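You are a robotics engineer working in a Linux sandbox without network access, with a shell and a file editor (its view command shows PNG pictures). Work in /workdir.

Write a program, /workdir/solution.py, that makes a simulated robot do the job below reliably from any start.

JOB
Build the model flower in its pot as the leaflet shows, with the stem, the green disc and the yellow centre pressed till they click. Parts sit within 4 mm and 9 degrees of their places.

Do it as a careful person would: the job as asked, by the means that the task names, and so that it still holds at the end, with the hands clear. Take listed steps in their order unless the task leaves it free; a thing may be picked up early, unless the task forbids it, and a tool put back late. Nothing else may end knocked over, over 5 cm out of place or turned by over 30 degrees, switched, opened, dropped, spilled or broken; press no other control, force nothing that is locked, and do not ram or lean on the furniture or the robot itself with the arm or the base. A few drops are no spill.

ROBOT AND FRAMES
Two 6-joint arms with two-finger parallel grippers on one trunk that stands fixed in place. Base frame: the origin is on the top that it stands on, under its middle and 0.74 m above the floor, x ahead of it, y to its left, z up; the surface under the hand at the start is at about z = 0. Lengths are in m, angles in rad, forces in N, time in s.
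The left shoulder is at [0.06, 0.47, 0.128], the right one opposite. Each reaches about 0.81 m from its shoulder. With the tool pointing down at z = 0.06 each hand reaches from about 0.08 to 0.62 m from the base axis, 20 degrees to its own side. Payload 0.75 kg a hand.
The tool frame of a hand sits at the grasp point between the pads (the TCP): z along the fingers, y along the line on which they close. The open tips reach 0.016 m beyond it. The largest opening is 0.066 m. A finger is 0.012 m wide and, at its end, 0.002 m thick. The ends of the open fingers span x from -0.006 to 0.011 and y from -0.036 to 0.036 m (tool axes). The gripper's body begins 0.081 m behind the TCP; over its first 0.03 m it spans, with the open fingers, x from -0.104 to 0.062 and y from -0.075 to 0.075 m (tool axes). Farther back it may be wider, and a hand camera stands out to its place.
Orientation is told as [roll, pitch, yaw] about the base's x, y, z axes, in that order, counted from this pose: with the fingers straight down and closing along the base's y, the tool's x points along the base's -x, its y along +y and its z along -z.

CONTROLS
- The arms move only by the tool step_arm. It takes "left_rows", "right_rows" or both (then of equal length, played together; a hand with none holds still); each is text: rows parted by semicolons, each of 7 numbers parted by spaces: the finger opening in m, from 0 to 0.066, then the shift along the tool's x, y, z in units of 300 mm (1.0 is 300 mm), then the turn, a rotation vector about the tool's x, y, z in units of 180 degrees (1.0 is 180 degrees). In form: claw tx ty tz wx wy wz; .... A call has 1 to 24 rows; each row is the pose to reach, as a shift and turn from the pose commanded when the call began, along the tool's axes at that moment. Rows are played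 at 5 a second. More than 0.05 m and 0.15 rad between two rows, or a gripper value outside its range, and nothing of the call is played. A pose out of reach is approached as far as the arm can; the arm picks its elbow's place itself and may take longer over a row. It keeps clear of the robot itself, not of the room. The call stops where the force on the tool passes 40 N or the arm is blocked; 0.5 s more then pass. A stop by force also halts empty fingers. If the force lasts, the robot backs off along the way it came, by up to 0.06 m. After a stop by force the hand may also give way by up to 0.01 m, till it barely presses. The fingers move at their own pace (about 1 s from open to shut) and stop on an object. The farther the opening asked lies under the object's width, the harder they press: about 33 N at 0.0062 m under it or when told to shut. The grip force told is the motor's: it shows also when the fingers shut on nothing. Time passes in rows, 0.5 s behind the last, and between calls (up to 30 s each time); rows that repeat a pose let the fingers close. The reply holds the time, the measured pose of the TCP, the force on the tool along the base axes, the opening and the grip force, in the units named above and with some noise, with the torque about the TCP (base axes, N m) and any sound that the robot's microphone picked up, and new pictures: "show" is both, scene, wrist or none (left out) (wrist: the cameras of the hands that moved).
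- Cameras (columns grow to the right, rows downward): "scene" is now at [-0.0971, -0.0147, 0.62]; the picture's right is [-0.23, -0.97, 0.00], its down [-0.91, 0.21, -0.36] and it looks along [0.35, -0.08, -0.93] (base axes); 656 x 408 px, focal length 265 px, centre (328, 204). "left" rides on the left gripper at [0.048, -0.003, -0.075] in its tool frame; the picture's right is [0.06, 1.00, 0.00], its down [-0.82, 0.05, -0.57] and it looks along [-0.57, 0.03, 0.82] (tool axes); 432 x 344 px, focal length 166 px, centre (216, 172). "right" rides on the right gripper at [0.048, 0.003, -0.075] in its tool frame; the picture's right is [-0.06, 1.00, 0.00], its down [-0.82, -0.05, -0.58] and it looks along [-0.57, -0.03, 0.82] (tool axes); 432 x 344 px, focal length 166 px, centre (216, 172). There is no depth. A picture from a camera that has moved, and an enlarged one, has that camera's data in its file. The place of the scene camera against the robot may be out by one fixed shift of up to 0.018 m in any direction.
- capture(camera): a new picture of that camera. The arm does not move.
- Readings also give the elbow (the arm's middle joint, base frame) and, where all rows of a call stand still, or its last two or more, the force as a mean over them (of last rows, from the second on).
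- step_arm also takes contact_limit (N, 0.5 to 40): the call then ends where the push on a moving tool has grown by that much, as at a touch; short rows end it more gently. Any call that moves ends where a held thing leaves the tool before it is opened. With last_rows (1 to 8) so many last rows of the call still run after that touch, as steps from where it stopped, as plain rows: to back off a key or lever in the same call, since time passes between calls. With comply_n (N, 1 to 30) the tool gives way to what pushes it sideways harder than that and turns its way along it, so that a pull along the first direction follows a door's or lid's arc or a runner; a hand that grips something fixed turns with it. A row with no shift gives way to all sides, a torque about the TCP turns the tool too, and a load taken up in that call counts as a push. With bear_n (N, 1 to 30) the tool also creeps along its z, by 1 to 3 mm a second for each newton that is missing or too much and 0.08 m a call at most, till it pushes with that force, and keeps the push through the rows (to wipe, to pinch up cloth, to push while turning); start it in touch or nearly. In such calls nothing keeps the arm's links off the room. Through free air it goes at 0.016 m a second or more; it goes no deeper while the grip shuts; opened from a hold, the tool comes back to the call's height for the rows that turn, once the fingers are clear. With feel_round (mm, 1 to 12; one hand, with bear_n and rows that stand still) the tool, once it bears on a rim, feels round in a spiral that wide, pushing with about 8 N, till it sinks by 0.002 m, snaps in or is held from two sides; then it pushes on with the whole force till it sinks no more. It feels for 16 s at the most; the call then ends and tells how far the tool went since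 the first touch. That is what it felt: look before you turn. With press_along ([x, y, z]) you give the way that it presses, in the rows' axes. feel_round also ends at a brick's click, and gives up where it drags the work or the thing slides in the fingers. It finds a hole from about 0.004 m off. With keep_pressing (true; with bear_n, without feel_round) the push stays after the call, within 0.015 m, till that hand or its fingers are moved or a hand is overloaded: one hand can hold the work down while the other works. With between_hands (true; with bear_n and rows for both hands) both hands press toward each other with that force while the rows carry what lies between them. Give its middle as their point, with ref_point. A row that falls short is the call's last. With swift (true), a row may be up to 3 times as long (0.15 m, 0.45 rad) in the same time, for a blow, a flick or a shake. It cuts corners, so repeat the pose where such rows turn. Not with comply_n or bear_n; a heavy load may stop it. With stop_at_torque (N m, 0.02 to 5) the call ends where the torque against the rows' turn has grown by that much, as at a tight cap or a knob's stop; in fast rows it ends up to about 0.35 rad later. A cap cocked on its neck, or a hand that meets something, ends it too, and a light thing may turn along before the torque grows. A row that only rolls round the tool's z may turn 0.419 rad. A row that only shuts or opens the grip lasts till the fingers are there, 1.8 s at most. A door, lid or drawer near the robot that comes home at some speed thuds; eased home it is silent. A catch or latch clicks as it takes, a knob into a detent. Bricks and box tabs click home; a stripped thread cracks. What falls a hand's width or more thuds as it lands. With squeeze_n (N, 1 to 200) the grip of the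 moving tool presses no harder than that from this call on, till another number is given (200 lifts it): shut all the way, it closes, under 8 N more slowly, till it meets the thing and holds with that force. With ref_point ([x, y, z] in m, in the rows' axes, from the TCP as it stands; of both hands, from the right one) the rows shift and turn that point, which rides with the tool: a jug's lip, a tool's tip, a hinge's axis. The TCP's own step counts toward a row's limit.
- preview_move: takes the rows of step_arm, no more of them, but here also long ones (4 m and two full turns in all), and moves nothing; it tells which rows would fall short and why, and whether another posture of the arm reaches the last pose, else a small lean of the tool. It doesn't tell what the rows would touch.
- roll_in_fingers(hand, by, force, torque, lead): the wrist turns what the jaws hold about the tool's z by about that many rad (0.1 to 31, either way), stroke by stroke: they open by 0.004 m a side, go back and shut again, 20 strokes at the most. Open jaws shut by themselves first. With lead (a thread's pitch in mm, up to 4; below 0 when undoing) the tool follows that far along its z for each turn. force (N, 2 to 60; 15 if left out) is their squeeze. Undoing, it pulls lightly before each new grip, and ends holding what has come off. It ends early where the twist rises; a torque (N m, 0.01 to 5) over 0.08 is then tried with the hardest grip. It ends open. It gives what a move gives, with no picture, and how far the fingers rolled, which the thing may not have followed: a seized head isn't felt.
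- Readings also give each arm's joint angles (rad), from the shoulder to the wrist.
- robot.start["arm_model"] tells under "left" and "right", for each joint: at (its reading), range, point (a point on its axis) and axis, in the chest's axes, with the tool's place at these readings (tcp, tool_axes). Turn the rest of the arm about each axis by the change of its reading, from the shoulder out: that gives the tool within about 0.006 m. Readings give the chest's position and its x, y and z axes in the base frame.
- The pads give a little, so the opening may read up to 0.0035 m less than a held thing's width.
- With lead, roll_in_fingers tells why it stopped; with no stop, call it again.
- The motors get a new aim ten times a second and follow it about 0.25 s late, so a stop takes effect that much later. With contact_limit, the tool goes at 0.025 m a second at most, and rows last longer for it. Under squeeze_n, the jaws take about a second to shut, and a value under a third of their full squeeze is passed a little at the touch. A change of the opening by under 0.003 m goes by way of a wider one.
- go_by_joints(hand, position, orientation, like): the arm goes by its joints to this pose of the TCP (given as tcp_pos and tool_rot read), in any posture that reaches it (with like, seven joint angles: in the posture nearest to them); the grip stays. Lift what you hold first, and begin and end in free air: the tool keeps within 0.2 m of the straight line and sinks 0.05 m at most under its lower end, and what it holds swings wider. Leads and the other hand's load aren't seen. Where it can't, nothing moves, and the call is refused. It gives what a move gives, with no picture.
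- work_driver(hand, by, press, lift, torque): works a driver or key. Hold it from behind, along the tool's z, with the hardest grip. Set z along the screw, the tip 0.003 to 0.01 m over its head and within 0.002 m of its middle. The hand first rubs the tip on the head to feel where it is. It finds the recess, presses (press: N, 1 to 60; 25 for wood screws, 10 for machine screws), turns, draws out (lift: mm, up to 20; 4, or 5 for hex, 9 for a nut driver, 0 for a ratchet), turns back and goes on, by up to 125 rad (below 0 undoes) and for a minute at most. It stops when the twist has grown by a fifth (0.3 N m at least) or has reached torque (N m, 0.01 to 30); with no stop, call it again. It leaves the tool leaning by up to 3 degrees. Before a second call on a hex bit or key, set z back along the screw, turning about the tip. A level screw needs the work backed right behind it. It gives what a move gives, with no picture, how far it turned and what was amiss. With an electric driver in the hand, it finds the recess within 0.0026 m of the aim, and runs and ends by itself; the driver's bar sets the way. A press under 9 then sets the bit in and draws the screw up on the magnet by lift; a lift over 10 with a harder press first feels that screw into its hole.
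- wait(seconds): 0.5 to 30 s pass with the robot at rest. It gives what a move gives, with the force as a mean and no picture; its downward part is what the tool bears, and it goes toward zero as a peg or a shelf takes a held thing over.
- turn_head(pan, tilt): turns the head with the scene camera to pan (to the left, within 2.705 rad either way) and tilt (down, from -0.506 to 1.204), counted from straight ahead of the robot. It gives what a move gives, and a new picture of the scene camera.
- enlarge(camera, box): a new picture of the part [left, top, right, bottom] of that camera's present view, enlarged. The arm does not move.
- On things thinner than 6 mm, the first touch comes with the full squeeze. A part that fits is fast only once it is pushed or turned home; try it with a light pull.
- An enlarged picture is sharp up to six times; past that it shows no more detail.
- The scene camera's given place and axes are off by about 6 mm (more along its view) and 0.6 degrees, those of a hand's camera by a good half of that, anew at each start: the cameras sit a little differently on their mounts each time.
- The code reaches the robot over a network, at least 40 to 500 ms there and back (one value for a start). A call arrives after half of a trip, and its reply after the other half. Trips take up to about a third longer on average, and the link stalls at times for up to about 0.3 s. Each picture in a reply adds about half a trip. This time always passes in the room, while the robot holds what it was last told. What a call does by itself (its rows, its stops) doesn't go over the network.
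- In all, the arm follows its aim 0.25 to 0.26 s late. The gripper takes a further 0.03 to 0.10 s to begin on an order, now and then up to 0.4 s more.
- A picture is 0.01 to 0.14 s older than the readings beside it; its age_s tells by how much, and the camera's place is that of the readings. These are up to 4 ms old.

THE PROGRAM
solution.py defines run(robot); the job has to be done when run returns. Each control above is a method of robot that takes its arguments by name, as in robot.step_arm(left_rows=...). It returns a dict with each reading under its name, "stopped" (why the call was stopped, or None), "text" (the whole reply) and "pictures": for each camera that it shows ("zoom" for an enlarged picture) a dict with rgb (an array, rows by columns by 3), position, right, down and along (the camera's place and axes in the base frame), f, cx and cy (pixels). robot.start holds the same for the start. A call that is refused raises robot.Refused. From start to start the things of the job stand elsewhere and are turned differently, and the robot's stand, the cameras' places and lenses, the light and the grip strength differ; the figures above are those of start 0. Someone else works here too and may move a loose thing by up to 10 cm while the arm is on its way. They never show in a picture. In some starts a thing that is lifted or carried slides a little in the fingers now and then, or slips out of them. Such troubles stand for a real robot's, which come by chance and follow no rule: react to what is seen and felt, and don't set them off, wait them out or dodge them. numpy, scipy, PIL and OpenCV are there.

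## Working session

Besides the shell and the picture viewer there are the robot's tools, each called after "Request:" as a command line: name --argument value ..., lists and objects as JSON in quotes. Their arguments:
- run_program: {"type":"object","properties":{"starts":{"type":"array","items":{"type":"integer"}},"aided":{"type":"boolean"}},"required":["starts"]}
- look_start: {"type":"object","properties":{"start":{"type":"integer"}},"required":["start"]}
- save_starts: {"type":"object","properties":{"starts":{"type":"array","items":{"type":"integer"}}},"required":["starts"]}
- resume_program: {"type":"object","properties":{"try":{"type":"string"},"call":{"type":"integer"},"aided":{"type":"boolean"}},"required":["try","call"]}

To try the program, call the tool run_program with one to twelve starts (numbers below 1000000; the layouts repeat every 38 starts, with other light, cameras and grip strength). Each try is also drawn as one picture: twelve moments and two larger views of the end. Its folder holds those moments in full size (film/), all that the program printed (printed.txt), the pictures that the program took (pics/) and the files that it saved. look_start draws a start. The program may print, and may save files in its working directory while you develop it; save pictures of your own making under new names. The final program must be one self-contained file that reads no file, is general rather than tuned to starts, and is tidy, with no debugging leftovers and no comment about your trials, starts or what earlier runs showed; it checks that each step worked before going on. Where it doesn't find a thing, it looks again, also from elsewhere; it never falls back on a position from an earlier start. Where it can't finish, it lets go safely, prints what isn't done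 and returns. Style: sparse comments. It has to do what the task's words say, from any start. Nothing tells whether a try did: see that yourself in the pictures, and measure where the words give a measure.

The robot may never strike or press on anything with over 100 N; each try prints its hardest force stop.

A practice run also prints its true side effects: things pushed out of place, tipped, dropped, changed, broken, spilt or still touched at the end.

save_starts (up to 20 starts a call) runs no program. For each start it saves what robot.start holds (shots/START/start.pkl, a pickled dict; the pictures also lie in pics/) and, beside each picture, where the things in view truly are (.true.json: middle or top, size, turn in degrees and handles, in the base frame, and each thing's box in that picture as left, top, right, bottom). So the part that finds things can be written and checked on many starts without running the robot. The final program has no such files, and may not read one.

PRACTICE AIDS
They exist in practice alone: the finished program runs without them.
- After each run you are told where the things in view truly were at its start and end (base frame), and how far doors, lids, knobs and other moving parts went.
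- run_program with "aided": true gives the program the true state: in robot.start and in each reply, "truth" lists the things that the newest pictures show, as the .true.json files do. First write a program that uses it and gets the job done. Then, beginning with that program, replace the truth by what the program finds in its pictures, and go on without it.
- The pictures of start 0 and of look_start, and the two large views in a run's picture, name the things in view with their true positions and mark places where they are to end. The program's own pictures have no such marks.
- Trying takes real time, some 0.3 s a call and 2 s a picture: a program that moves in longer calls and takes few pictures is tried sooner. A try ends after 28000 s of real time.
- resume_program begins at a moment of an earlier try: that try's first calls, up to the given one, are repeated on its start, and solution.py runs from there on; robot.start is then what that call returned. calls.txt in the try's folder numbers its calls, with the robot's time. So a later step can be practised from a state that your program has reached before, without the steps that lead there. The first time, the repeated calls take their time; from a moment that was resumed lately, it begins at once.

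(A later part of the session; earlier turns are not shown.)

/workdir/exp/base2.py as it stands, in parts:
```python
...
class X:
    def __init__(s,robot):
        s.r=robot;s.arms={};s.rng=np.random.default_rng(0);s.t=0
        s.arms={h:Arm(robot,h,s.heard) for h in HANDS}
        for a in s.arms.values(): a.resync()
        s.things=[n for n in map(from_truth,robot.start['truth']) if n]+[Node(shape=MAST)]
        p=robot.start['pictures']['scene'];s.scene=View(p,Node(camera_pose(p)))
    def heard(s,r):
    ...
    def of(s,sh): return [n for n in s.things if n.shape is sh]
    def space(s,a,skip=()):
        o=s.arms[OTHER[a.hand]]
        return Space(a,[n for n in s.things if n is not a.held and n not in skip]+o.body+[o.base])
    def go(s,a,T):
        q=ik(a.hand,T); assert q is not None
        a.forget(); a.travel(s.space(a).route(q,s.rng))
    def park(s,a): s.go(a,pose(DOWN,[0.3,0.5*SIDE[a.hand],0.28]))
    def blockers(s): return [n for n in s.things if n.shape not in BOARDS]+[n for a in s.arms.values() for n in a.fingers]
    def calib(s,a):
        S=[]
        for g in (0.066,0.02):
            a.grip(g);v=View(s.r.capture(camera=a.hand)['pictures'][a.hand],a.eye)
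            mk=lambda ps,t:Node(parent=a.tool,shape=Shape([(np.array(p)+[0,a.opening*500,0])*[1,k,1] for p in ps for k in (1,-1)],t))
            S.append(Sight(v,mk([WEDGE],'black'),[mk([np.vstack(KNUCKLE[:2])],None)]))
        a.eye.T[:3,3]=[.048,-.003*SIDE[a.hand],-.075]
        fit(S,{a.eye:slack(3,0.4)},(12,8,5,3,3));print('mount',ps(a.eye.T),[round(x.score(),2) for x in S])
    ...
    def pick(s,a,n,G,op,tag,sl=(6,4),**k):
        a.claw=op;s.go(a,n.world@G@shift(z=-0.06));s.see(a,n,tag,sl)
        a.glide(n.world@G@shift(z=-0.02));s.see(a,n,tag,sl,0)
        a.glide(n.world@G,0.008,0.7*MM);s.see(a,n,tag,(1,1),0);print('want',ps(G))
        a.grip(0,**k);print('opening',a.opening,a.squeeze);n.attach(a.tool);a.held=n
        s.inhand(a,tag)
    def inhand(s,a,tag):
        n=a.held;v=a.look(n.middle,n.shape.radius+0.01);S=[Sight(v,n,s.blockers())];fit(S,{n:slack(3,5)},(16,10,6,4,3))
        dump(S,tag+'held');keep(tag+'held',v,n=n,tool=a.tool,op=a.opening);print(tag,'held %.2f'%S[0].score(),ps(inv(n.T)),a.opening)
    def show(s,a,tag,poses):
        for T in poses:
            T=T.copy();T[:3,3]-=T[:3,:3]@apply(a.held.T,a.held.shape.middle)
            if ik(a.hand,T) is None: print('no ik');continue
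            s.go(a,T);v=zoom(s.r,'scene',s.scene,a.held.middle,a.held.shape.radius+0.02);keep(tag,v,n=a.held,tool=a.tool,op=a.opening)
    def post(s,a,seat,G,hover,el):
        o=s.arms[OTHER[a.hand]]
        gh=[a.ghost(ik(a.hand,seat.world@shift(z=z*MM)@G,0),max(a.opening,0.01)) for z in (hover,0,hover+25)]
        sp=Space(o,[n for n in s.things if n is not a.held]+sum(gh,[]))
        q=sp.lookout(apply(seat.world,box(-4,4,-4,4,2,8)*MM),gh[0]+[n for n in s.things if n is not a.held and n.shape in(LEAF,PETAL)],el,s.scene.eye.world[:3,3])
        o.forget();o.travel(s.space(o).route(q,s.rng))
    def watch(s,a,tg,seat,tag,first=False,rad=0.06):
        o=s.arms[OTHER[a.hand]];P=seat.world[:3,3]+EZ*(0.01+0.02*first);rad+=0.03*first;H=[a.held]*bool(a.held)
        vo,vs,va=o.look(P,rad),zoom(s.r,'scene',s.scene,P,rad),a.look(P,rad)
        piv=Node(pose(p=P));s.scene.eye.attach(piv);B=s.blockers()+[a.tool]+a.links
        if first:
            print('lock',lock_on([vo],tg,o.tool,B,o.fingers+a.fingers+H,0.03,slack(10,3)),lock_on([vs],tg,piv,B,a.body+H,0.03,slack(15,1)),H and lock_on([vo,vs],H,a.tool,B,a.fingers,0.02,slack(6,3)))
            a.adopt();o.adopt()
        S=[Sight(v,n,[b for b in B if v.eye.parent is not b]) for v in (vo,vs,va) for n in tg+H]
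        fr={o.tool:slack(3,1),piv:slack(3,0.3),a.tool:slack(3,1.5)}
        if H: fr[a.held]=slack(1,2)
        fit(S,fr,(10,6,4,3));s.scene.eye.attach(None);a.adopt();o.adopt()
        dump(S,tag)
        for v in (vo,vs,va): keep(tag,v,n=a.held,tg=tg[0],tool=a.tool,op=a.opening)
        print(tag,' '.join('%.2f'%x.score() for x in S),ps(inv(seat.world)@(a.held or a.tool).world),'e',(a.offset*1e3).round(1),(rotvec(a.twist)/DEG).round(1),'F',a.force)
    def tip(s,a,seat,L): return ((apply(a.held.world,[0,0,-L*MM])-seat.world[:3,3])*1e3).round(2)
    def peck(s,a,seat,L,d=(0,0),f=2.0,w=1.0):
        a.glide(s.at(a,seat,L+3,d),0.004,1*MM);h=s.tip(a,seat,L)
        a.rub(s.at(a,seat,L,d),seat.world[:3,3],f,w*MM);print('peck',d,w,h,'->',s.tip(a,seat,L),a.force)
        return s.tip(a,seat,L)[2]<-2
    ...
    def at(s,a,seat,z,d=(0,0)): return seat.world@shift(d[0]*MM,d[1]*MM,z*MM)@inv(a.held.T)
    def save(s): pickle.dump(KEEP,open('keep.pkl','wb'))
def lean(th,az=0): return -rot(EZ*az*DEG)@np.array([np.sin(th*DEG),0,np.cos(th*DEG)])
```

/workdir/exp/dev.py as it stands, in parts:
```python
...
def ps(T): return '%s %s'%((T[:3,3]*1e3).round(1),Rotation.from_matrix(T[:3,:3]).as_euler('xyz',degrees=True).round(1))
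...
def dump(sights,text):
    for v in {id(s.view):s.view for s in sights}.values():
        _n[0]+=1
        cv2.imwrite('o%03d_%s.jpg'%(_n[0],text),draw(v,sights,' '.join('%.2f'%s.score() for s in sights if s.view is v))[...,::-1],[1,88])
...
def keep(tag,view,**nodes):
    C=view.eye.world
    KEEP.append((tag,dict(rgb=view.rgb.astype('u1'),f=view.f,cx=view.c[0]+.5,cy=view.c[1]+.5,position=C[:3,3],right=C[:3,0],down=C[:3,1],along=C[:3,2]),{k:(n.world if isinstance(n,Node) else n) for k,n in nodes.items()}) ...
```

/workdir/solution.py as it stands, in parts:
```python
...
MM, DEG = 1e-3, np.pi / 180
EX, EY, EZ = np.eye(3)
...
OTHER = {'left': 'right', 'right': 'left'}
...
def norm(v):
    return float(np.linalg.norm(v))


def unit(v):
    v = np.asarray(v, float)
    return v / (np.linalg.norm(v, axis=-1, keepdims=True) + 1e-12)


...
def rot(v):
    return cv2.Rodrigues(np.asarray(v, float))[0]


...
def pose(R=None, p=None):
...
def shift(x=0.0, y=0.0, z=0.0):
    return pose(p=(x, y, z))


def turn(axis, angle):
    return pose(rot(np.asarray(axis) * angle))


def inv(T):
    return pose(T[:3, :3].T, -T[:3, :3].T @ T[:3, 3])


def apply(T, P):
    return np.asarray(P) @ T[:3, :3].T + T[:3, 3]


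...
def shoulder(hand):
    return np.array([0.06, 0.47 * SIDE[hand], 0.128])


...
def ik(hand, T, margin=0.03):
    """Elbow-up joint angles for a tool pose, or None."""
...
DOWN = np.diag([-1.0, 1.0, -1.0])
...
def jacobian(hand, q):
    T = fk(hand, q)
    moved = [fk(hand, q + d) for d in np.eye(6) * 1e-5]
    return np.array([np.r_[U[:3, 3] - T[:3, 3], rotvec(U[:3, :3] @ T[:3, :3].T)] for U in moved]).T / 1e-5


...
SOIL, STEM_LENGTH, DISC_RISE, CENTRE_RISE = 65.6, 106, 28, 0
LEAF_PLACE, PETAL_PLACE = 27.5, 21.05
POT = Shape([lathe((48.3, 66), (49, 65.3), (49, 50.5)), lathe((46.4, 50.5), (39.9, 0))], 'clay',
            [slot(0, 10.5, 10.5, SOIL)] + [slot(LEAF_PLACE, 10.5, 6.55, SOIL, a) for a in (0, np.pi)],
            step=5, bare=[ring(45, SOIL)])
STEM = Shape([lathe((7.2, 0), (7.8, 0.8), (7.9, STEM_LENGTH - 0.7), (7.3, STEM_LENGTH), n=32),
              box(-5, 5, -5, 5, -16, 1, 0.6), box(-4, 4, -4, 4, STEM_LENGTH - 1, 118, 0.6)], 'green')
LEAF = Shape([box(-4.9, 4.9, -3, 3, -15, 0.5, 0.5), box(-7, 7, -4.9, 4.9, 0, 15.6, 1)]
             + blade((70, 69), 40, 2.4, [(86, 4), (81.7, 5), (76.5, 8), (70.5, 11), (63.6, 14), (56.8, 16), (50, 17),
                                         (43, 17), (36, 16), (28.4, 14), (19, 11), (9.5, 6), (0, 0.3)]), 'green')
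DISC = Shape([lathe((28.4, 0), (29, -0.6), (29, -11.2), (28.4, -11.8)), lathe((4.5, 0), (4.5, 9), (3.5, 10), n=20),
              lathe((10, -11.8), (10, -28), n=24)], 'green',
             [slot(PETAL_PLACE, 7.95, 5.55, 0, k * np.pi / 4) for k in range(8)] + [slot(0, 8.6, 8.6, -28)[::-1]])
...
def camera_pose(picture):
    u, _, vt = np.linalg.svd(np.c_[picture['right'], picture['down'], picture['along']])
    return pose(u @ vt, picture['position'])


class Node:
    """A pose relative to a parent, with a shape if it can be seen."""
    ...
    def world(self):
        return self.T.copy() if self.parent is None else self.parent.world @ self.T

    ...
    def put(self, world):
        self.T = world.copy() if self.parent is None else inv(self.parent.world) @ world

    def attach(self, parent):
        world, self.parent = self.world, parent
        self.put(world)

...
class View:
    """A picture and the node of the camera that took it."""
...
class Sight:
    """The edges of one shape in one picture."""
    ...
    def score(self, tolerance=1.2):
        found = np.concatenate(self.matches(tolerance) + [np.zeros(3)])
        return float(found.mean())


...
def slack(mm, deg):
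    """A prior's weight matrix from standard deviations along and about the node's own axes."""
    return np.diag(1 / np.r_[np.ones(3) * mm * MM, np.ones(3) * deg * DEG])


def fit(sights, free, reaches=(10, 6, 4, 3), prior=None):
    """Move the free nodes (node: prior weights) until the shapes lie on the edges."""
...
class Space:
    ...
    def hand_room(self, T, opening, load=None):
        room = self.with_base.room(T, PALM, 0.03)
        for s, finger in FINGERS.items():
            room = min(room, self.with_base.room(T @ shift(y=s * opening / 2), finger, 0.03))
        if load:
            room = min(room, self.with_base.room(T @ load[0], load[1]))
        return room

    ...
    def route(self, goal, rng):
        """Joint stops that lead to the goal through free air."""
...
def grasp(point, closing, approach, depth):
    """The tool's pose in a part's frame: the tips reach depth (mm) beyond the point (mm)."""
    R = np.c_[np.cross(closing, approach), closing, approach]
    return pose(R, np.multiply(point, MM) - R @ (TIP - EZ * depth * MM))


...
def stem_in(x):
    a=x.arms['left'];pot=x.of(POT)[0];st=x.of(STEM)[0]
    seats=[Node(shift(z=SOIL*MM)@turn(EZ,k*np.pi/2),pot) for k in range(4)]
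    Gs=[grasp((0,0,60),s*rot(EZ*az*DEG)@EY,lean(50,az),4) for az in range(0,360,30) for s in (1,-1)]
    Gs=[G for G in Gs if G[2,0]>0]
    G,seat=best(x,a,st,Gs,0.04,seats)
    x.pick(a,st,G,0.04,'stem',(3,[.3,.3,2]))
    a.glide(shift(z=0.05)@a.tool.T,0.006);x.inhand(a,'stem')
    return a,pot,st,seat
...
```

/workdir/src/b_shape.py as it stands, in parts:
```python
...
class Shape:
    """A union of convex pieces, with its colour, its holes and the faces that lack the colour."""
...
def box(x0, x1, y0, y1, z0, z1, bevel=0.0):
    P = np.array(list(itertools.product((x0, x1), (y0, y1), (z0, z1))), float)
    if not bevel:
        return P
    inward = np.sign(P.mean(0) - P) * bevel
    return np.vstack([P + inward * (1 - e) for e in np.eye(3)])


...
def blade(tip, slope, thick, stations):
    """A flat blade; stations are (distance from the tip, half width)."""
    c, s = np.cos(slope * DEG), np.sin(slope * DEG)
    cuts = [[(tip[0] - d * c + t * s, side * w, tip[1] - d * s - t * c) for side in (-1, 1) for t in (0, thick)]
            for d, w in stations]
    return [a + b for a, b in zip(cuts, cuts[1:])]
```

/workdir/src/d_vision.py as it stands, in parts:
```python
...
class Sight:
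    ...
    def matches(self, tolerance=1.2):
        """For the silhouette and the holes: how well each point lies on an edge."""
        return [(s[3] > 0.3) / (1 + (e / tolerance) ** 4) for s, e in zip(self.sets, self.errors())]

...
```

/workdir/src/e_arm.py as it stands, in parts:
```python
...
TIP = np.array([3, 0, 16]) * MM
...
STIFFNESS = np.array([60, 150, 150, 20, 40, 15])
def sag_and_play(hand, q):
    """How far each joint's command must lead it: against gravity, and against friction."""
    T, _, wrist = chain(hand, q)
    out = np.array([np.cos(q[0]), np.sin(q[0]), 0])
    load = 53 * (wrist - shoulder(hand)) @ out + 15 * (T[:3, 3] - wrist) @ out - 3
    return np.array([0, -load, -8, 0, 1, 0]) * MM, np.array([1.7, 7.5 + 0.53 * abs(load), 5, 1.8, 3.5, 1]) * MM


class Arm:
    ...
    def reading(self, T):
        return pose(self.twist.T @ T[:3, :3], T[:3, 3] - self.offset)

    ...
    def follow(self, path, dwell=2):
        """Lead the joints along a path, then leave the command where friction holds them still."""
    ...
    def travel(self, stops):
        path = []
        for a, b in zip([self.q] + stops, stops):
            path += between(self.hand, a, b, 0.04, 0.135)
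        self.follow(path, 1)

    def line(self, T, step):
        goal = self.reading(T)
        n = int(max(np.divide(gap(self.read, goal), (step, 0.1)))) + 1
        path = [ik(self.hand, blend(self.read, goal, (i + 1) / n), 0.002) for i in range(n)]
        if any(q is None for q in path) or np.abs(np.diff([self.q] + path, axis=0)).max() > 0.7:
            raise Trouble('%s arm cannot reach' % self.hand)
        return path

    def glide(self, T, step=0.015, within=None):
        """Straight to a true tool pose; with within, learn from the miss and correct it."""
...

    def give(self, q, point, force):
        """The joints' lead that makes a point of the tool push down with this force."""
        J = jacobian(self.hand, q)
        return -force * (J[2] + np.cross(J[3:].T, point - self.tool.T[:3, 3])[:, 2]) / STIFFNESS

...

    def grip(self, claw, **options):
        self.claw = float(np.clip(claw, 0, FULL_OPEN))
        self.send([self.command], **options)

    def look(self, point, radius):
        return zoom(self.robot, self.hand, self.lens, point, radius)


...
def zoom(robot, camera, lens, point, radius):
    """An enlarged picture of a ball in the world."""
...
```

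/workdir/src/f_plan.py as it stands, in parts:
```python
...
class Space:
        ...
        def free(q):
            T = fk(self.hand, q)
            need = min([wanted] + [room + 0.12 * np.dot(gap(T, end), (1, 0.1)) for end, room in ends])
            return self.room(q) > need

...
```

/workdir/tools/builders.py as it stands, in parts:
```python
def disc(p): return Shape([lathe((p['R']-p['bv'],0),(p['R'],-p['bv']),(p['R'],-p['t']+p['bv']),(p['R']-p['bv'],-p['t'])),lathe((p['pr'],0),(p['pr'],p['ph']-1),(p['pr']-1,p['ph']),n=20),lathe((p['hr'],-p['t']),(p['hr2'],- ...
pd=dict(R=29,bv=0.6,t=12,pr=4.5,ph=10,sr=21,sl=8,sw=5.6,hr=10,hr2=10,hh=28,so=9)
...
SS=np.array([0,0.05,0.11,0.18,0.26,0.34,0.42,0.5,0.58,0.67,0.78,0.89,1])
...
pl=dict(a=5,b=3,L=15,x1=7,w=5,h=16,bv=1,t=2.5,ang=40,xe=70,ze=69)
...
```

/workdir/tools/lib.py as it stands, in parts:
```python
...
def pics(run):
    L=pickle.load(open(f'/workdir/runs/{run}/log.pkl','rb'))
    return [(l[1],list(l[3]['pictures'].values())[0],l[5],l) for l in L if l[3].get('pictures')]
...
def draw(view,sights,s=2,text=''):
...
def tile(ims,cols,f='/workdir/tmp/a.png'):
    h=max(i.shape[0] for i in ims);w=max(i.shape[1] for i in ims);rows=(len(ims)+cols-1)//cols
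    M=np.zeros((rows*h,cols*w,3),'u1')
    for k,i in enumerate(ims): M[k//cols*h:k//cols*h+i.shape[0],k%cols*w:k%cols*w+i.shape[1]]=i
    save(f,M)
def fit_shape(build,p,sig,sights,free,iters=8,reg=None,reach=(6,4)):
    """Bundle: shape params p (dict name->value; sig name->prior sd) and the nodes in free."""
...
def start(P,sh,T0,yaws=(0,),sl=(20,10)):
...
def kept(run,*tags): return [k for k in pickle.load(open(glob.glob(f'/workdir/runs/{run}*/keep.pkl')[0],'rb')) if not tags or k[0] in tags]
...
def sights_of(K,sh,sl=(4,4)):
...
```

View /workdir/tmp/a.png

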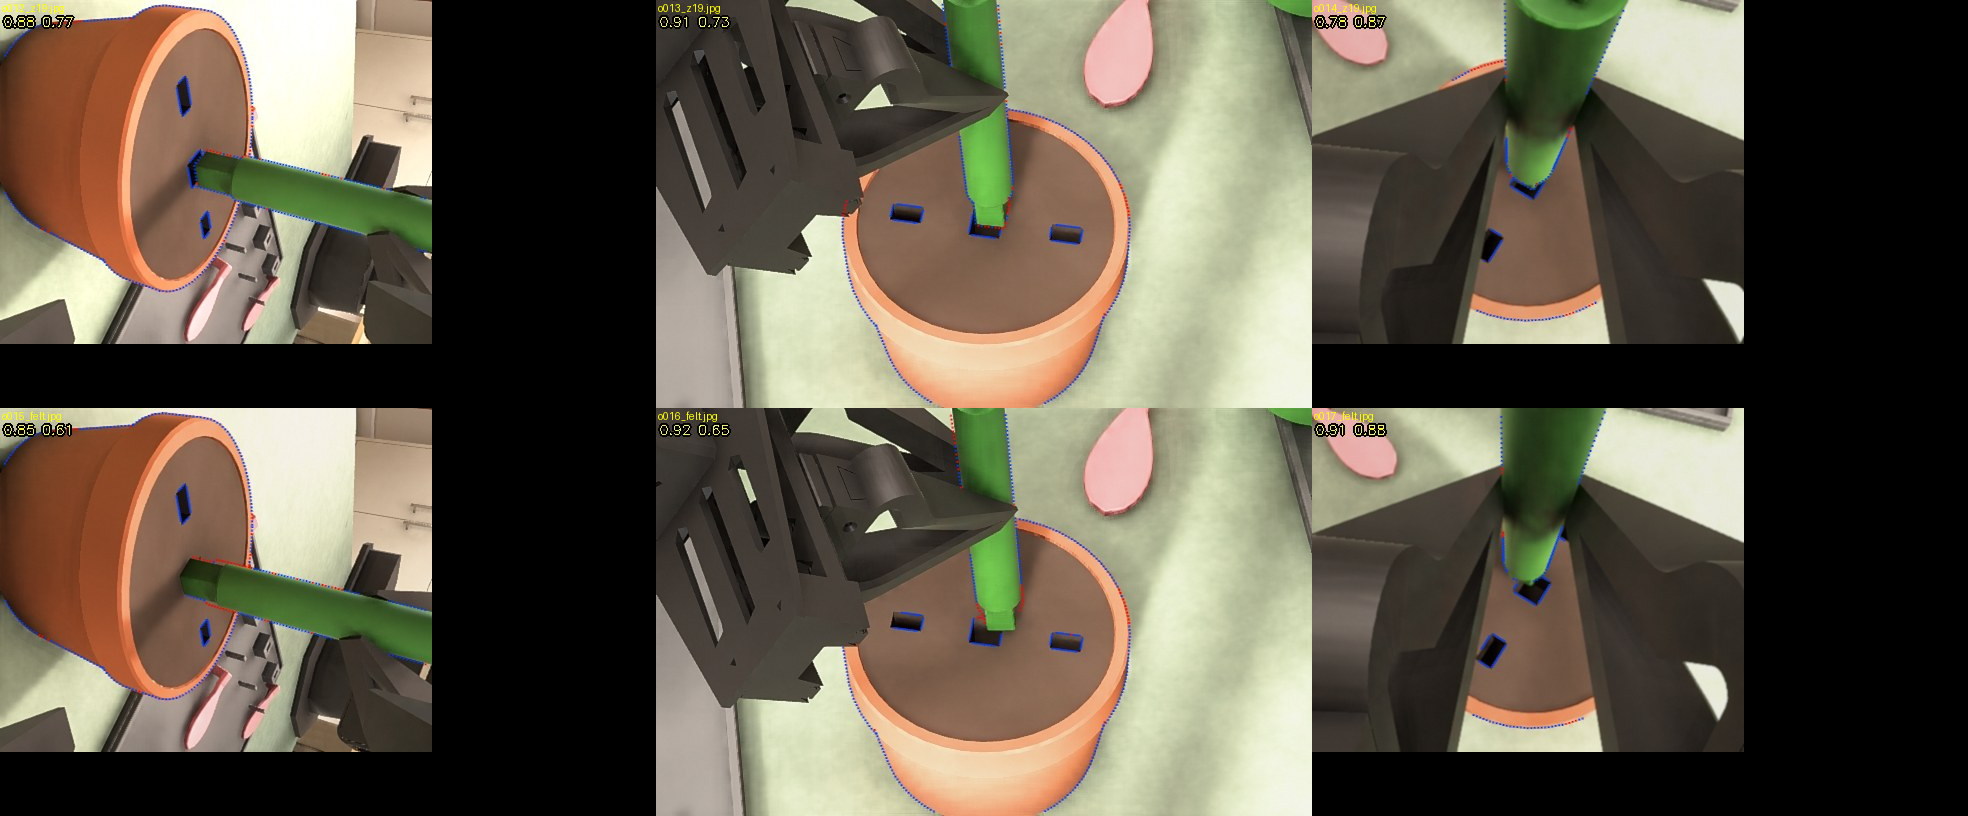

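```bash
cd /workdir && python - <<'E'
s=open('src/e_arm.py').read()
i=s.index("    def give(");j=s.index("    def grip(")
s=s[:i]+'''    def push(self, T, force):
        """With the fingertips resting at T, bear straight down with this force and ease off again."""
        q = self.line(T, 1)[-1]
        J = jacobian(self.hand, q)
        lead = -force * (J[2] + np.cross(J[3:].T, T[:3, :3] @ TIP)[:, 2]) / STIFFNESS
        self.follow([q + lead * s for s in np.linspace(0, 1, int(force / 2) + 2)], 2)

'''+s[j:]
open('src/e_arm.py','w').write(s)
s=open('exp/base2.py').read()
s=s.replace("fit(S,fr,(10,6,4,3));s.scene","fit(S,fr,(16,10,6,4,3));s.scene").replace("fr[a.held]=slack(1,2)","fr[a.held]=slack(2,3)")
i=s.index("    def peck");j=s.index("    def at(")
s=s[:i]+'''    def insert(s,a,seat,tg,L,tip,el,tag,home=-3):
        s.go(a,s.at(a,seat,L+22));s.post(a,seat,inv(a.held.T),L+3,el);s.watch(a,tg,seat,tag+'over',True)
        for k in range(6):
            a.glide(s.at(a,seat,L+3),0.005,1*MM);s.watch(a,tg,seat,tag+'hov');e=s.tip(a,seat,tip);print('  tip',e)
            if norm(e[:2])>1.2 and k<3: continue
            a.glide(s.at(a,seat,L-5),0.001);print('  read',s.tip(a,seat,tip));s.watch(a,tg,seat,tag+'dn')
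            if (inv(seat.world)@a.held.world)[2,3]<(L-2.5)*MM: break
        a.glide(s.at(a,seat,home),0.002);s.watch(a,tg,seat,tag+'home')
    def release(s,a,d=0.006):
        a.glide(a.tool.T);a.grip(a.opening+d);n=a.held;n.attach(None);a.held=None;a.glide(a.tool.T@shift(z=-0.04),0.006)
    def check(s,a,n,tg,seat,tag):
        o=s.arms[OTHER[a.hand]];P=n.middle;V=[o.look(P,.08),zoom(s.r,'scene',s.scene,P,.08)];B=s.blockers()+[a.tool]+a.links
        piv=Node(pose(p=P));s.scene.eye.attach(piv)
        S=[Sight(v,m,B) for v in V for m in tg+[n]];fit(S,{n:slack(3,4),o.tool:slack(1,.3),piv:slack(1,.1)},(16,10,6,4,3));s.scene.eye.attach(None);dump(S,tag)
        for v in V: keep(tag,v,n=n,tg=tg[0],tool=a.tool,op=a.opening)
        print(tag,' '.join('%.2f'%x.score() for x in S),ps(inv(seat.world)@n.world))
    def press(s,a,P,forces,th=10):
        out=unit((P-shoulder(a.hand))*[1,1,0]);ap=out*np.sin(th*DEG)-EZ*np.cos(th*DEG)
        T=grasp(P/MM,np.cross(EZ,out),ap,0);U=shift(z=0.025)@T
        a.travel(s.space(a).route(ik(a.hand,a.reading(U)),s.rng));a.grip(0.001);a.glide(shift(z=0.004)@T,0.005,1*MM)
        for f in forces:
            a.push(T,f);q=a.q;d=ik(a.hand,a.command,0)-q-sag_and_play(a.hand,q)[0];tau=jacobian(a.hand,q).T@np.r_[a.force,s.last[a.hand+'_moment']]
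            print('push',f,'F',a.force,'moved',((apply(a.tool.T,TIP)-P)*1e3).round(1),'lead',(d*1e3).round(0),'tau',tau.round(2))
            a.glide(shift(z=0.004)@T,0.005,1*MM)
        a.glide(U)
'''+s[j:]
open('exp/base2.py','w').write(s)
E
cat > exp/e5.py <<'E'
def best(x,a,n,Gs,op,seats,op2=None):
    sp=x.space(a,[n]);out=[]
    for G in Gs:
        T=n.world@G
        if ik(a.hand,T,0.1) is None or ik(a.hand,T@shift(z=-0.06),0.1) is None: continue
        r=sp.hand_room(T,op)
        for S in seats:
            q=ik(a.hand,S.world@shift(z=0.04)@G,0.1)
            if q is not None: r2=sp.hand_room(S.world@G,op2 or op);out.append((min(r,r2,0.004)-0.001*abs(q[3])-0.0003*abs(q[5]),G,S,r,r2))
    o=max(out,key=lambda o:o[0]);print('room',o[3:],len(out));return o[1:3]
def run(robot):
    x=X(robot)
    try:
        a,b=x.arms['left'],x.arms['right'];x.park(b);x.calib(a);x.calib(b);pot=x.of(POT)[0];st=x.of(STEM)[0]
        p=robot.turn_head(pan=0,tilt=0.85)['pictures']['scene'];x.scene=View(p,Node(camera_pose(p)))
        seats=[Node(shift(z=SOIL*MM)@turn(EZ,k*np.pi/2),pot) for k in range(4)]
        Gs=[grasp((0,0,22),s*rot(EZ*az*DEG)@EY,lean(35,az),7) for az in range(0,360,30) for s in (1,-1)]
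        G,seat=best(x,a,st,[G for G in Gs if G[2,0]<0],0.04,seats)
        x.pick(a,st,G,0.04,'stem',(3,[.3,.3,2]))
        a.glide(shift(z=0.05)@a.tool.T,0.006);x.inhand(a,'stem')
        x.insert(a,seat,[pot],16,16,28,'stem');x.release(a,0.015);x.check(a,st,[pot],seat,'stemrel')
        x.press(a,apply(st.world,[0,0,0.118]),(6,12,20));x.check(a,st,[pot],seat,'stempressed')
        st.put(seat.world);x.park(b)
        lf=x.of(LEAF)[0];seats=[Node(turn(EZ,k*np.pi)@shift(LEAF_PLACE*MM,0,SOIL*MM),pot) for k in range(2)]
        G,seat=best(x,a,lf,[grasp((0,0,10),s*EY,lean(-30),4) for s in (1,-1)],0.025,seats,0.015)
        x.pick(a,lf,G,0.025,'leaf')
        a.glide(shift(z=0.05)@a.tool.T,0.006);x.inhand(a,'leaf')
        x.show(a,'leafshow',[pose(rot(EX*-80*DEG)@rot(EZ*r*DEG)@DOWN,[0.15,0.05,0.33]) for r in (130,80,30,-30,-90)])
        x.park(a)
        d=x.of(DISC)[0];seats=[Node(shift(z=(STEM_LENGTH+DISC_RISE)*MM)@turn(EZ,k*np.pi/2),st) for k in range(4)]
        G,seat=best(x,b,d,[grasp((0,0,5),s*rot(EZ*az*DEG)@EY,lean(10,az),3) for az in range(0,360,30) for s in (1,-1)],0.025,seats)
        x.pick(b,d,G,0.025,'disc');b.glide(shift(z=0.05)@b.tool.T,0.006);x.inhand(b,'disc')
        x.show(b,'discshow',[pose(rot(EZ*y*DEG)@rot(EX*r*DEG)@rot(EZ*90*DEG)@DOWN,[0.15,-0.08,0.38]) for r,y in ((80,0),(120,25),(140,40))])
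    finally: x.save()
E
cat src/*.py exp/dev.py exp/base2.py exp/e5.py > solution.py
```

```text
(no output)
```

Request:
run_program --starts '[7]' --aided true

```text
start 7: the program crashed; ended at 111 s after 84 calls; force stops 0; side effects: none; picture: runs/015_start7/film.png
truly, at the start (base frame, m): weighted flower pot middle [0.288, -0.042, 0.033], turned -107.0 degrees; model petal middle [0.361, 0.259, 0.009], turned -25.0 degrees; model petal middle [0.226, 0.263, 0.009], turned -4.0 degrees; model petal middle [0.282, 0.139, 0.009], turned 12.0 degrees; model petal middle [0.201, 0.069, 0.009], turned 7.0 degrees; model petal middle [0.411, -0.116, 0.003], turned 155.0 degrees; model petal middle [0.129, -0.19, 0.003], turned 34.0 degrees; model petal middle [0.362, -0.287, 0.009], turned 45.0 degrees; model petal middle [0.295, -0.378, 0.009], turned -39.0 degrees; model leaf middle [0.337, 0.368, 0.005], turned -177.0 degrees; model leaf middle [0.446, -0.505, 0.005], turned -69.0 degrees; model stem middle [0.35, 0.106, 0.075], turned -90.0 degrees; slotted blossom disc middle [0.422, -0.195, 0.025], turned -99.0 degrees; yellow flower centre middle [0.405, 0.174, 0.017], turned 64.0 degrees; stem parts board middle [0.29, 0.166, 0.012], turned -90.0 degrees; blossom parts board middle [0.33, -0.295, 0.012], turned -90.0 degrees
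truly, at the end (base frame, m): weighted flower pot middle [0.288, -0.042, 0.033], turned -107.0 degrees; model petal middle [0.361, 0.259, 0.009], turned -25.0 degrees; model petal middle [0.226, 0.263, 0.009], turned -4.0 degrees; model petal middle [0.282, 0.139, 0.009], turned 12.0 degrees; model petal middle [0.201, 0.069, 0.009], turned 7.0 degrees; model petal middle [0.411, -0.116, 0.003], turned 155.0 degrees; model petal middle [0.129, -0.19, 0.003], turned 34.0 degrees; model petal middle [0.362, -0.287, 0.009], turned 45.0 degrees; model petal middle [0.295, -0.378, 0.009], turned -39.0 degrees; model leaf middle [0.337, 0.368, 0.005], turned -177.0 degrees; model leaf middle [0.446, -0.505, 0.005], turned -69.0 degrees; model stem middle [0.288, -0.042, 0.118], turned -17.0 degrees; slotted blossom disc middle [0.422, -0.195, 0.025], turned -99.0 degrees; yellow flower centre middle [0.405, 0.174, 0.017], turned 64.0 degrees; model flower leaflet middle [0.591, -0.033, 0.133], turned -94.0 degrees; stem parts board middle [0.29, 0.166, 0.012], turned -90.0 degrees
] [-1.1  2.5  1.9] F [  4.5 -12.1   1.5]
  tip [ 0.98 -0.88  2.9 ]
stemhov 0.90 0.79 0.92 0.61 0.82 0.51 [-0.5 -0.1 18.6] [-0.2 -0.1  1.7] e [3.  2.4 1. ] [-1.2  2.5  2. ] F [-2.1  1.9 -3.6]
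  tip [-0.54 -0.06  2.63]
  read [-0.69 -0.13 -1.97]
stemdn 0.90 0.80 0.91 0.71 0.80 0.53 [-1.1  0.8 13.7] [0.7 0.6 2.6] e [2.8 3.  1.2] [-1.1  2.2  1.4] F [ 0.1 -0.1 -0.2]
stemhov 0.91 0.85 0.92 0.62 0.82 0.48 [ 0.1 -0.5 19. ] [-0.2 -0.  -1.6] e [3.  2.8 1.5] [-1.   2.3  1.9] F [-1.2  1.9 -4.5]
  tip [-0.07 -0.6   2.99]
  read [ 0.88 -2.37 -0.07]
stemdn 0.90 0.84 0.92 0.80 0.80 0.46 [ 1.6 -1.  15.2] [ 0.4 -0.1 -3. ] e [3.5 3.1 1.4] [-0.8  2.5  2. ] F [  6.8 -12.1   5.4]
stemhov 0.90 0.81 0.92 0.68 0.83 0.49 [ 0.7 -0.6 18.9] [-0.3  0.1  1.1] e [3.4 3.  0.7] [-1.   2.4  2.1] F [  5.6 -10.1   1.7]
  tip [ 0.42 -0.86  2.89]
  read [-0.06 -1.13 -1.2 ]
stemdn 0.91 0.75 0.90 0.75 0.80 0.47 [-0.5 -0.3 14.6] [0.8 0.6 1.7] e [2.9 3.3 1.3] [-0.9  2.1  1.4] F [-1.2  2.5 -2.3]
stemhov 0.88 0.83 0.90 0.64 0.83 0.47 [ 1.  -0.5 19.8] [-0.1 -0.4 -1.9] e [3.9 3.  1. ] [-1.1  2.3  2.1] F [ 1.3 -1.3 -3.2]
  tip [ 0.95 -0.85  3.8 ]
  read [ 0.17 -0.7  -1.06]
stemdn 0.88 0.81 0.91 0.76 0.83 0.48 [ 0.2 -0.1 14.5] [-0.2  0.2  2.6] e [3.8 3.2 1. ] [-1.   2.3  2.1] F [ 4.3 -5.5  4.1]
stemhome 0.87 0.79 0.92 0.75 0.88 0.53 [ 0.1 -0.4  4.2] [ 3.6  3.  -3.4] e [4.5 3.2 1.1] [-1.1  2.3  2.4] F [ 1.1 -5.7  0.3]
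stemrel 0.84 0.74 0.94 0.79 [ 0.3  0.2 -0.1] [ 0.1  0.1 -0.7]
Traceback (most recent call last):
  File "solution.py", line 1040, in run
    x.press(a,apply(st.world,[0,0,0.118]),(6,12,20));x.check(a,st,[pot],seat,'stempressed')
    ~~~~~~~^^^^^^^^^^^^^^^^^^^^^^^^^^^^^^^^^^^^^^^^^
  File "solution.py", line 1010, in press
    a.travel(s.space(a).route(ik(a.hand,a.reading(U)),s.rng));a.grip(0.001);a.glide(shift(z=0.004)@T,0.005,1*MM)
             ~~~~~~~~~~~~~~~~^^^^^^^^^^^^^^^^^^^^^^^^^^^^^^^
  File "solution.py", line 827, in route
    ends = [(fk(self.hand, q), self.room(q) - 0.002) for q in (start, goal)]
             ~~^^^^^^^^^^^^^^
  File "solution.py", line 108, in fk
    return chain(hand, q)[0]
           ~~~~~^^^^^^^^^
  File "solution.py", line 99, in chain
    R = rot(EZ * q[0]) @ rot(EY * q[1])
                 ~^^^
TypeError: 'NoneType' object is not subscriptable
```

```bash
cd /workdir && head -24 runs/015_start7/printed.txt | cut -c1-170
```

```text
mount [ 48.2  -4.6 -79.7] [-35.1  -0.1  86.6] [0.95, 0.92]
mount [ 51.2   3.7 -79.7] [-35.2  -0.   93.6] [0.96, 0.95]
room (np.float64(0.011463492839725361), np.float64(0.010591450565266343)) 18
stem 0.66 rel [-17.8  33.4  87.8] [178.5  34.3 121.2] err [ 0.7 -2.5  7.4] [-1.  -1.   1.3]
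stem 0.71 rel [-11.5  19.3  42.8] [179.2  40.8 120.7] err [5.7 0.7 4.3] [-4.5  4.   2.1]
stem 0.79 rel [-1.   1.3 31.8] [180.   36.1 120. ] err [4.9 0.1 4.9] [-5.   4.9  2.2]
want [-1.4  2.3 31.1] [180.  35. 120.]
opening 0.0141 27.1
stem held 0.71 [-1.   1.3 30.7] [179.2  38.8 119.4] 0.0141
stem held 0.78 [-0.6  0.7 30.3] [179.2  39.  119.5] 0.0141
lock 0.8366111832445358 0.9205648517716455 0.7250077868838053
stemover 0.87 0.77 0.95 0.74 0.71 0.85 [ 1.2  4.1 39. ] [-7.5 -2.8  3. ] e [3.3 5.5 1.8] [-2.8  1.5  1.4] F [-2.4  4.1 -2. ]
stemhov 0.90 0.85 0.93 0.65 0.81 0.48 [-2.3 -1.4 18.8] [-0.2  0.7 -1.1] e [2.3 2.7 1.4] [-1.2  2.2  1.3] F [-1.   0.8 -1.4]
  tip [-2.78 -0.66  2.77]
stemhov 0.91 0.83 0.92 0.69 0.81 0.49 [ 1.1 -0.5 18.9] [-0.  -0.2 -1.2] e [3.3 2.9 1. ] [-1.1  2.5  1.9] F [  4.5 -12.1   1.5]
  tip [ 0.98 -0.88  2.9 ]
stemhov 0.90 0.79 0.92 0.61 0.82 0.51 [-0.5 -0.1 18.6] [-0.2 -0.1  1.7] e [3.  2.4 1. ] [-1.2  2.5  2. ] F [-2.1  1.9 -3.6]
  tip [-0.54 -0.06  2.63]
  read [-0.69 -0.13 -1.97]
stemdn 0.90 0.80 0.91 0.71 0.80 0.53 [-1.1  0.8 13.7] [0.7 0.6 2.6] e [2.8 3.  1.2] [-1.1  2.2  1.4] F [ 0.1 -0.1 -0.2]
stemhov 0.91 0.85 0.92 0.62 0.82 0.48 [ 0.1 -0.5 19. ] [-0.2 -0.  -1.6] e [3.  2.8 1.5] [-1.   2.3  1.9] F [-1.2  1.9 -4.5]
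  tip [-0.07 -0.6   2.99]
  read [ 0.88 -2.37 -0.07]
stemdn 0.90 0.84 0.92 0.80 0.80 0.46 [ 1.6 -1.  15.2] [ 0.4 -0.1 -3. ] e [3.5 3.1 1.4] [-0.8  2.5  2. ] F [  6.8 -12.1   5.4]
```

```bash
cd /workdir && python - <<'E'
s=open('exp/base2.py').read()
s=s.replace("zoom(s.r,'scene',s.scene,P,rad),a.look(P,rad)","zoom(s.r,'scene',s.scene,P,rad),a.look(a.held.middle,max(a.held.shape.radius,0.05))")
s=s.replace("s.at(a,seat,L-5),0.001","s.at(a,seat,L-8),0.001").replace("th=10):","th=25):")
open('exp/base2.py','w').write(s)
s=open('exp/e5.py').read()
s=s.replace("grasp((0,0,22),s*rot(EZ*az*DEG)@EY,lean(35,az),7)","grasp((0,0,60),s*rot(EZ*az*DEG)@EY,lean(45,az),7)").replace("G[2,0]<0]","G[2,0]>0]")
open('exp/e5.py','w').write(s)
E
cat >> exp/e5.py <<'E'
_run=run
def run(robot):
    try: _run(robot)
    except Exception:
        import traceback;print(traceback.format_exc()[-600:])
    print(' '*2600)
E
cat src/*.py exp/dev.py exp/base2.py exp/e5.py > solution.py
```

```text
(no output)
```

Request:
run_program --starts '[7]' --aided true

```text
start 7: the program ran to its end; ended at 193 s after 106 calls; force stops 0; side effects: daisy calyx is still touched; daisy leaf0 is still touched; picture: runs/016_start7/film.png
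truly, at the start (base frame, m): weighted flower pot middle [0.288, -0.042, 0.033], turned -107.0 degrees; model petal middle [0.361, 0.259, 0.009], turned -25.0 degrees; model petal middle [0.226, 0.263, 0.009], turned -4.0 degrees; model petal middle [0.282, 0.139, 0.009], turned 12.0 degrees; model petal middle [0.201, 0.069, 0.009], turned 7.0 degrees; model petal middle [0.411, -0.116, 0.003], turned 155.0 degrees; model petal middle [0.129, -0.19, 0.003], turned 34.0 degrees; model petal middle [0.362, -0.287, 0.009], turned 45.0 degrees; model petal middle [0.295, -0.378, 0.009], turned -39.0 degrees; model leaf middle [0.337, 0.368, 0.005], turned -177.0 degrees; model leaf middle [0.446, -0.505, 0.005], turned -69.0 degrees; model stem middle [0.35, 0.106, 0.075], turned -90.0 degrees; slotted blossom disc middle [0.422, -0.195, 0.025], turned -99.0 degrees; yellow flower centre middle [0.405, 0.174, 0.017], turned 64.0 degrees; stem parts board middle [0.29, 0.166, 0.012], turned -90.0 degrees; blossom parts board middle [0.33, -0.295, 0.012], turned -90.0 degrees
truly, at the end (base frame, m): weighted flower pot middle [0.288, -0.042, 0.033], turned -107.0 degrees; model petal middle [0.361, 0.259, 0.009], turned -25.0 degrees; model petal middle [0.226, 0.263, 0.009], turned -4.0 degrees; model petal middle [0.282, 0.139, 0.009], turned 12.0 degrees; model petal middle [0.201, 0.069, 0.009], turned 7.0 degrees; model petal middle [0.411, -0.116, 0.003], turned 155.0 degrees; model petal middle [0.129, -0.19, 0.003], turned 34.0 degrees; model petal middle [0.362, -0.287, 0.009], turned 45.0 degrees; model petal middle [0.295, -0.378, 0.009], turned -39.0 degrees; model leaf middle [0.338, 0.496, 0.271], turned -3.0 degrees; model stem middle [0.288,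 -0.042, 0.118], turned -15.0 degrees; slotted blossom disc middle [0.159, -0.087, 0.385], turned 124.0 degrees; yellow flower centre middle [0.405, 0.174, 0.017], turned 64.0 degrees; stem parts board middle [0.29, 0.166, 0.012], turned -90.0 degrees; blossom parts board middle [0.33, -0.295, 0.012], turned -90.0 degrees
```

```bash
cd /workdir && tail -n +9 runs/016_start7/printed.txt | sed 's/ e \[.*F/ F/; s/  */ /g' | cut -c1-170
```

```text
stem held 0.79 [-3.6 6.5 62.8] [178.5 -44.7 -59. ] 0.0143
stem held 0.80 [-3.4 6.4 62.8] [178.8 -45.1 -58.7] 0.0143
lock 0.8437275871242553 0.9369008824751806 0.6868879774445393
stemover 0.84 0.77 0.94 0.65 0.82 0.76 [ 2.2 3.5 43.8] [-3.2 2. 2.3] F [ 0.2 -1.3 -1.5]
stemhov 0.88 0.74 0.93 0.77 0.68 0.85 [-0.5 0.3 19.1] [ 0.2 -0.8 1.3] F [-3.7 5.9 -4.2]
 tip [-0.19 0.4 3.11]
 read [-0.34 -0.81 -8.57]
stemdn 0.84 0.66 0.93 0.70 0.63 0.86 [-0. -0.2 6.5] [0.3 0.6 0.5] F [-1.2 -0.9 -1.8]
stemhome 0.82 0.65 0.93 0.74 0.73 0.88 [ 0.3 -0.1 -1.4] [0.6 1.1 0.3] F [ 5. -6.5 2.6]
stemrel 0.90 0.67 0.95 0.80 [ 0.4 -0.1 -0.5] [-0.1 0.1 -0.1]
push 6 F [-4. 8. -6.] moved [ -2.4 4.2 -19.1] lead [-1. 1. -2. 3. -0. -5.] tau [-0.32 2.47 3.55 -0.03 1.67 0.06]
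push 12 F [ 4.7 -13.7 4.8] moved [ -5.1 9. -38.6] lead [ 1. -1. -1. -2. -1. 1.] tau [-0.58 -1.76 -4.34 -0.16 -2.61 0. ]
push 20 F [-1.6 5.6 -4. ] moved [ -8.3 16.6 -61.8] lead [-1. 3. -3. 0. 2. 0.] tau [ 0.4 1.83 2.41 0.05 1.02 -0.02]
stempressed 0.91 0.70 0.96 0.76 [ 0.4 -0.3 -0.8] [-0.2 -0.1 0.7]
room (np.float64(0.013325024045611984), np.float64(-0.009134265456591037)) 2
leaf 0.89 rel [-32.1 -0.5 80.5] [-179.7 28.6 -176.7] err [-4.9 -0.9 2.3] [-0.6 -0.6 0.7]
leaf 0.67 rel [-15.7 -2.2 37.5] [ 179.8 31.1 -179.7] err [-3.6 0.1 2.2] [-0.6 -0.3 0.9]
leaf 0.67 rel [-3.3 -1.7 20.9] [-179.7 30.6 -179.9] err [-3. 1.4 1.6] [-0.5 0.3 1. ]
want [-3.4 0. 21.9] [180. 30. 180.]
opening 0.0121 27.0
leaf held 0.67 [-2.7 0. 19.9] [-178.2 31.4 179. ] 0.0121
leaf held 0.60 [-2.2 0.3 20.1] [-177.6 30.2 178.8] 0.0121
room (np.float64(0.027256813422752293), np.float64(0.017603273913367818)) 48
disc 0.97 rel [15.3 0.8 77. ] [178. 10.2 2.4] err [-2.4 -2.6 -1.4] [0.2 0.6 1. ]
disc 0.97 rel [ 3.2 2.3 38.2] [-179.8 9.6 0.1] err [-1.8 -3. -1.6] [-0. 0.5 0.9]
disc 0.96 rel [-1.4 1.3 18. ] [-179.7 10.1 0.1] err [-1.2 -3.1 -1.9] [-0.1 0.4 0.9]
want [-0.7 0. 18.3] [180. 10. 0.]
opening 0.0076 27.7
disc held 0.96 [-0.5 -0.2 17.7] [-179.1 9.8 0.2] 0.0076
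disc held 0.96 [-0.5 -0.2 17.8] [-179.3 9.8 0.2] 0.0076
 
```

```bash
cd /workdir && cat > tmp/m5.py <<'E'
exec(open('tools/lib.py').read());exec(open('tools/builders.py').read())
K=kept('016','leafshow')+kept('016','discshow')+kept('016','leaf')[1:2]
def c(k):
    im=k[1]['rgb'];w=im.shape[1];return cv2.resize(im[:,max(w//2-230,0):w//2+230],(400,355))
tile([c(k) for k in K],3)
E
rm -f tmp/a.png; python tmp/m5.py
```

```text
(no output)
```

View /workdir/tmp/a.png

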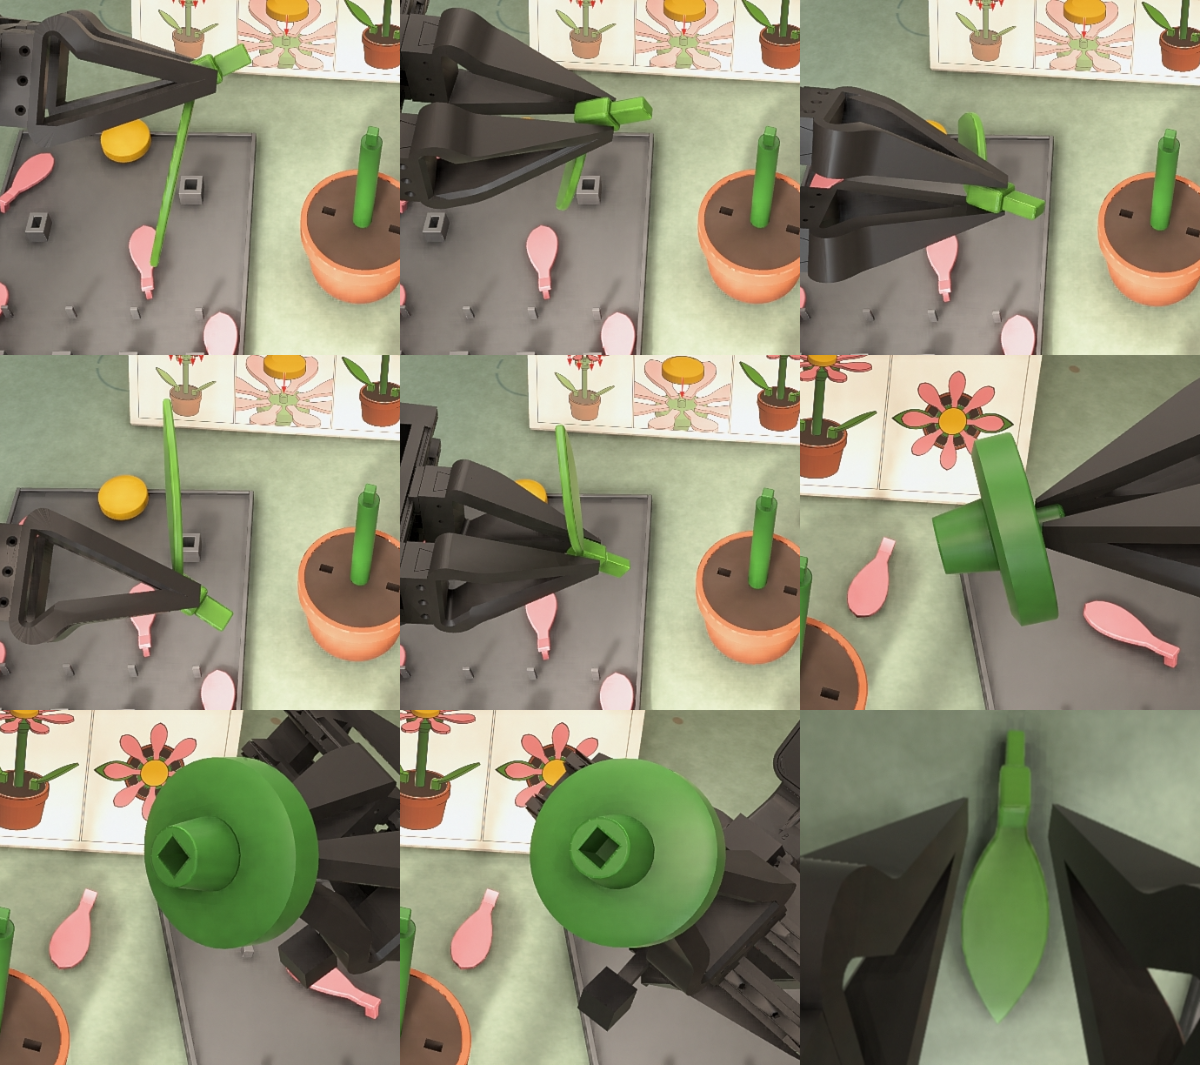

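```bash
cd /workdir && cat > tmp/m5.py <<'E'
exec(open('tools/lib.py').read());exec(open('tools/builders.py').read())
K=kept('016','leafshow','leaf','leafheld');S,free=sights_of(K,LEAF)
for q in pics('006_start0'):
    if q[0]=='leaf':
        t=[o for o in pickle.load(open('tmp/allt.pkl','rb'))[0] if o['name']=='model leaf'];C=camera_pose(q[1]);t=min(t,key=lambda o:norm(C[:3,3]-o['centre']))
        R=rot(EZ*t['yaw']*DEG)@rot(EY*50*DEG);s,f=start([q[1]],LEAF,pose(R,t['centre']-R@LEAF.middle),sl=(8,6));S+=s;free.update(f)
def leaf(p): return Shape([box(-p['a'],p['a'],-p['b'],p['b'],-p['L'],0.5,0.6),box(p['x0'],p['x1'],-p['w'],p['w'],0,p['h'],p['bv'])]+blade((p['xe'],p['ze']),p['ang'],p['t'],[((1-s)*86,p['w%d'%i]) for i,s in enumerate(SS)]),'green')
pl['x0']=-7
def reg(p):
    a=p['ang']*DEG;w=np.array([p['w%d'%i] for i in range(13)])
    return np.r_[(p['xe']+p['t']*np.sin(a)-p['x0']-79)/0.1,(p['ze']+p['L']-83)/0.1,np.diff(np.diff(w)/np.diff(SS*86))/0.25]
fit_shape(leaf,pl,dict(a=1,b=1,L=2,x0=2,x1=2,w=1,h=2,t=1,ang=3,xe=3,ze=3,**{'w%d'%i:2 for i in range(12)}),S,free,10,reg,(10,6,4))
A=[cv2.resize(draw(s.view,[s],1.3),None,fx=.7,fy=.7,interpolation=cv2.INTER_AREA) for s in (S[5],S[7])]
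K=kept('016','discshow','disc');S,free=sights_of(K,DISC)
pd.update(R=29,t=11.8,sr=21.05,sl=7.95,sw=5.55,hr=12,hr2=9)
for s in S[-2:]:
    s.node.shape=disc(pd);T0=s.node.T.copy();r=[]
    for y in range(-45,45,9):
        s.node.T=T0@turn(EZ,y*DEG);fit([s],{s.node:slack(3,[8,8,1])});r.append(s.matches()[1].mean())
    print(np.round(r,2));s.node.T=T0@turn(EZ,(np.argmax(r)*9-45)*DEG)
fit_shape(disc,pd,dict(t=1,pr=.5,ph=1,hr=2,hr2=2,hh=1,so=1,bv=.3,sl=.3,sw=.3,sr=.3),S,free)
A+=[cv2.resize(draw(s.view,[s],1.3),None,fx=.7,fy=.7,interpolation=cv2.INTER_AREA) for s in S[-3:-1]]
tile(A,2)
E
rm -f tmp/a.png; python tmp/m5.py
```

```text
a=4.86(0.04) b=2.98(0.03) L=15.31(0.10) x0=-6.74(0.08) x1=6.77(0.10) w=5.01(0.03) h=15.29(0.14) t=3.51(0.06) ang=38.00(0.08) xe=70.07(0.13) ze=67.69(0.13) w0=4.90(0.06) w1=5.30(0.07) w2=8.23(0.08) w3=11.45(0.07) w4=14.21(0.06) w5=16.06(0.06) w6=16.89(0.07) w7=16.80(0.07) w8=16.03(0.08) w9=14.12(0.07) w10=10.72(0.08) w11=6.13(0.10)
scores [0.96, 0.9, 0.84, 0.71, 0.68, 0.82, 0.89, 0.9, 0.82, 0.8, 0.94, 0.95] med err [0.2, 0.36, 0.4, 0.35, 0.31, 0.42, 0.24, 0.26, 0.35, 0.48, 0.24, 0.18]
[0.19 0.24 0.27 0.39 0.51 0.81 0.49 0.35 0.31 0.22]
[0.2  0.22 0.25 0.35 0.64 0.99 0.61 0.34 0.27 0.21]
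t=11.94(0.07) pr=4.50(0.50) ph=10.00(1.00) hr=11.46(0.07) hr2=8.84(0.07) hh=28.74(0.06) so=8.77(0.04) bv=0.68(0.05) sl=7.89(0.02) sw=5.45(0.02) sr=21.03(0.02)
scores [0.98, 0.98, 0.97, 0.91, 0.95, 0.96] med err [0.14, 0.13, 0.18, 0.21, 0.3, 0.14]
```

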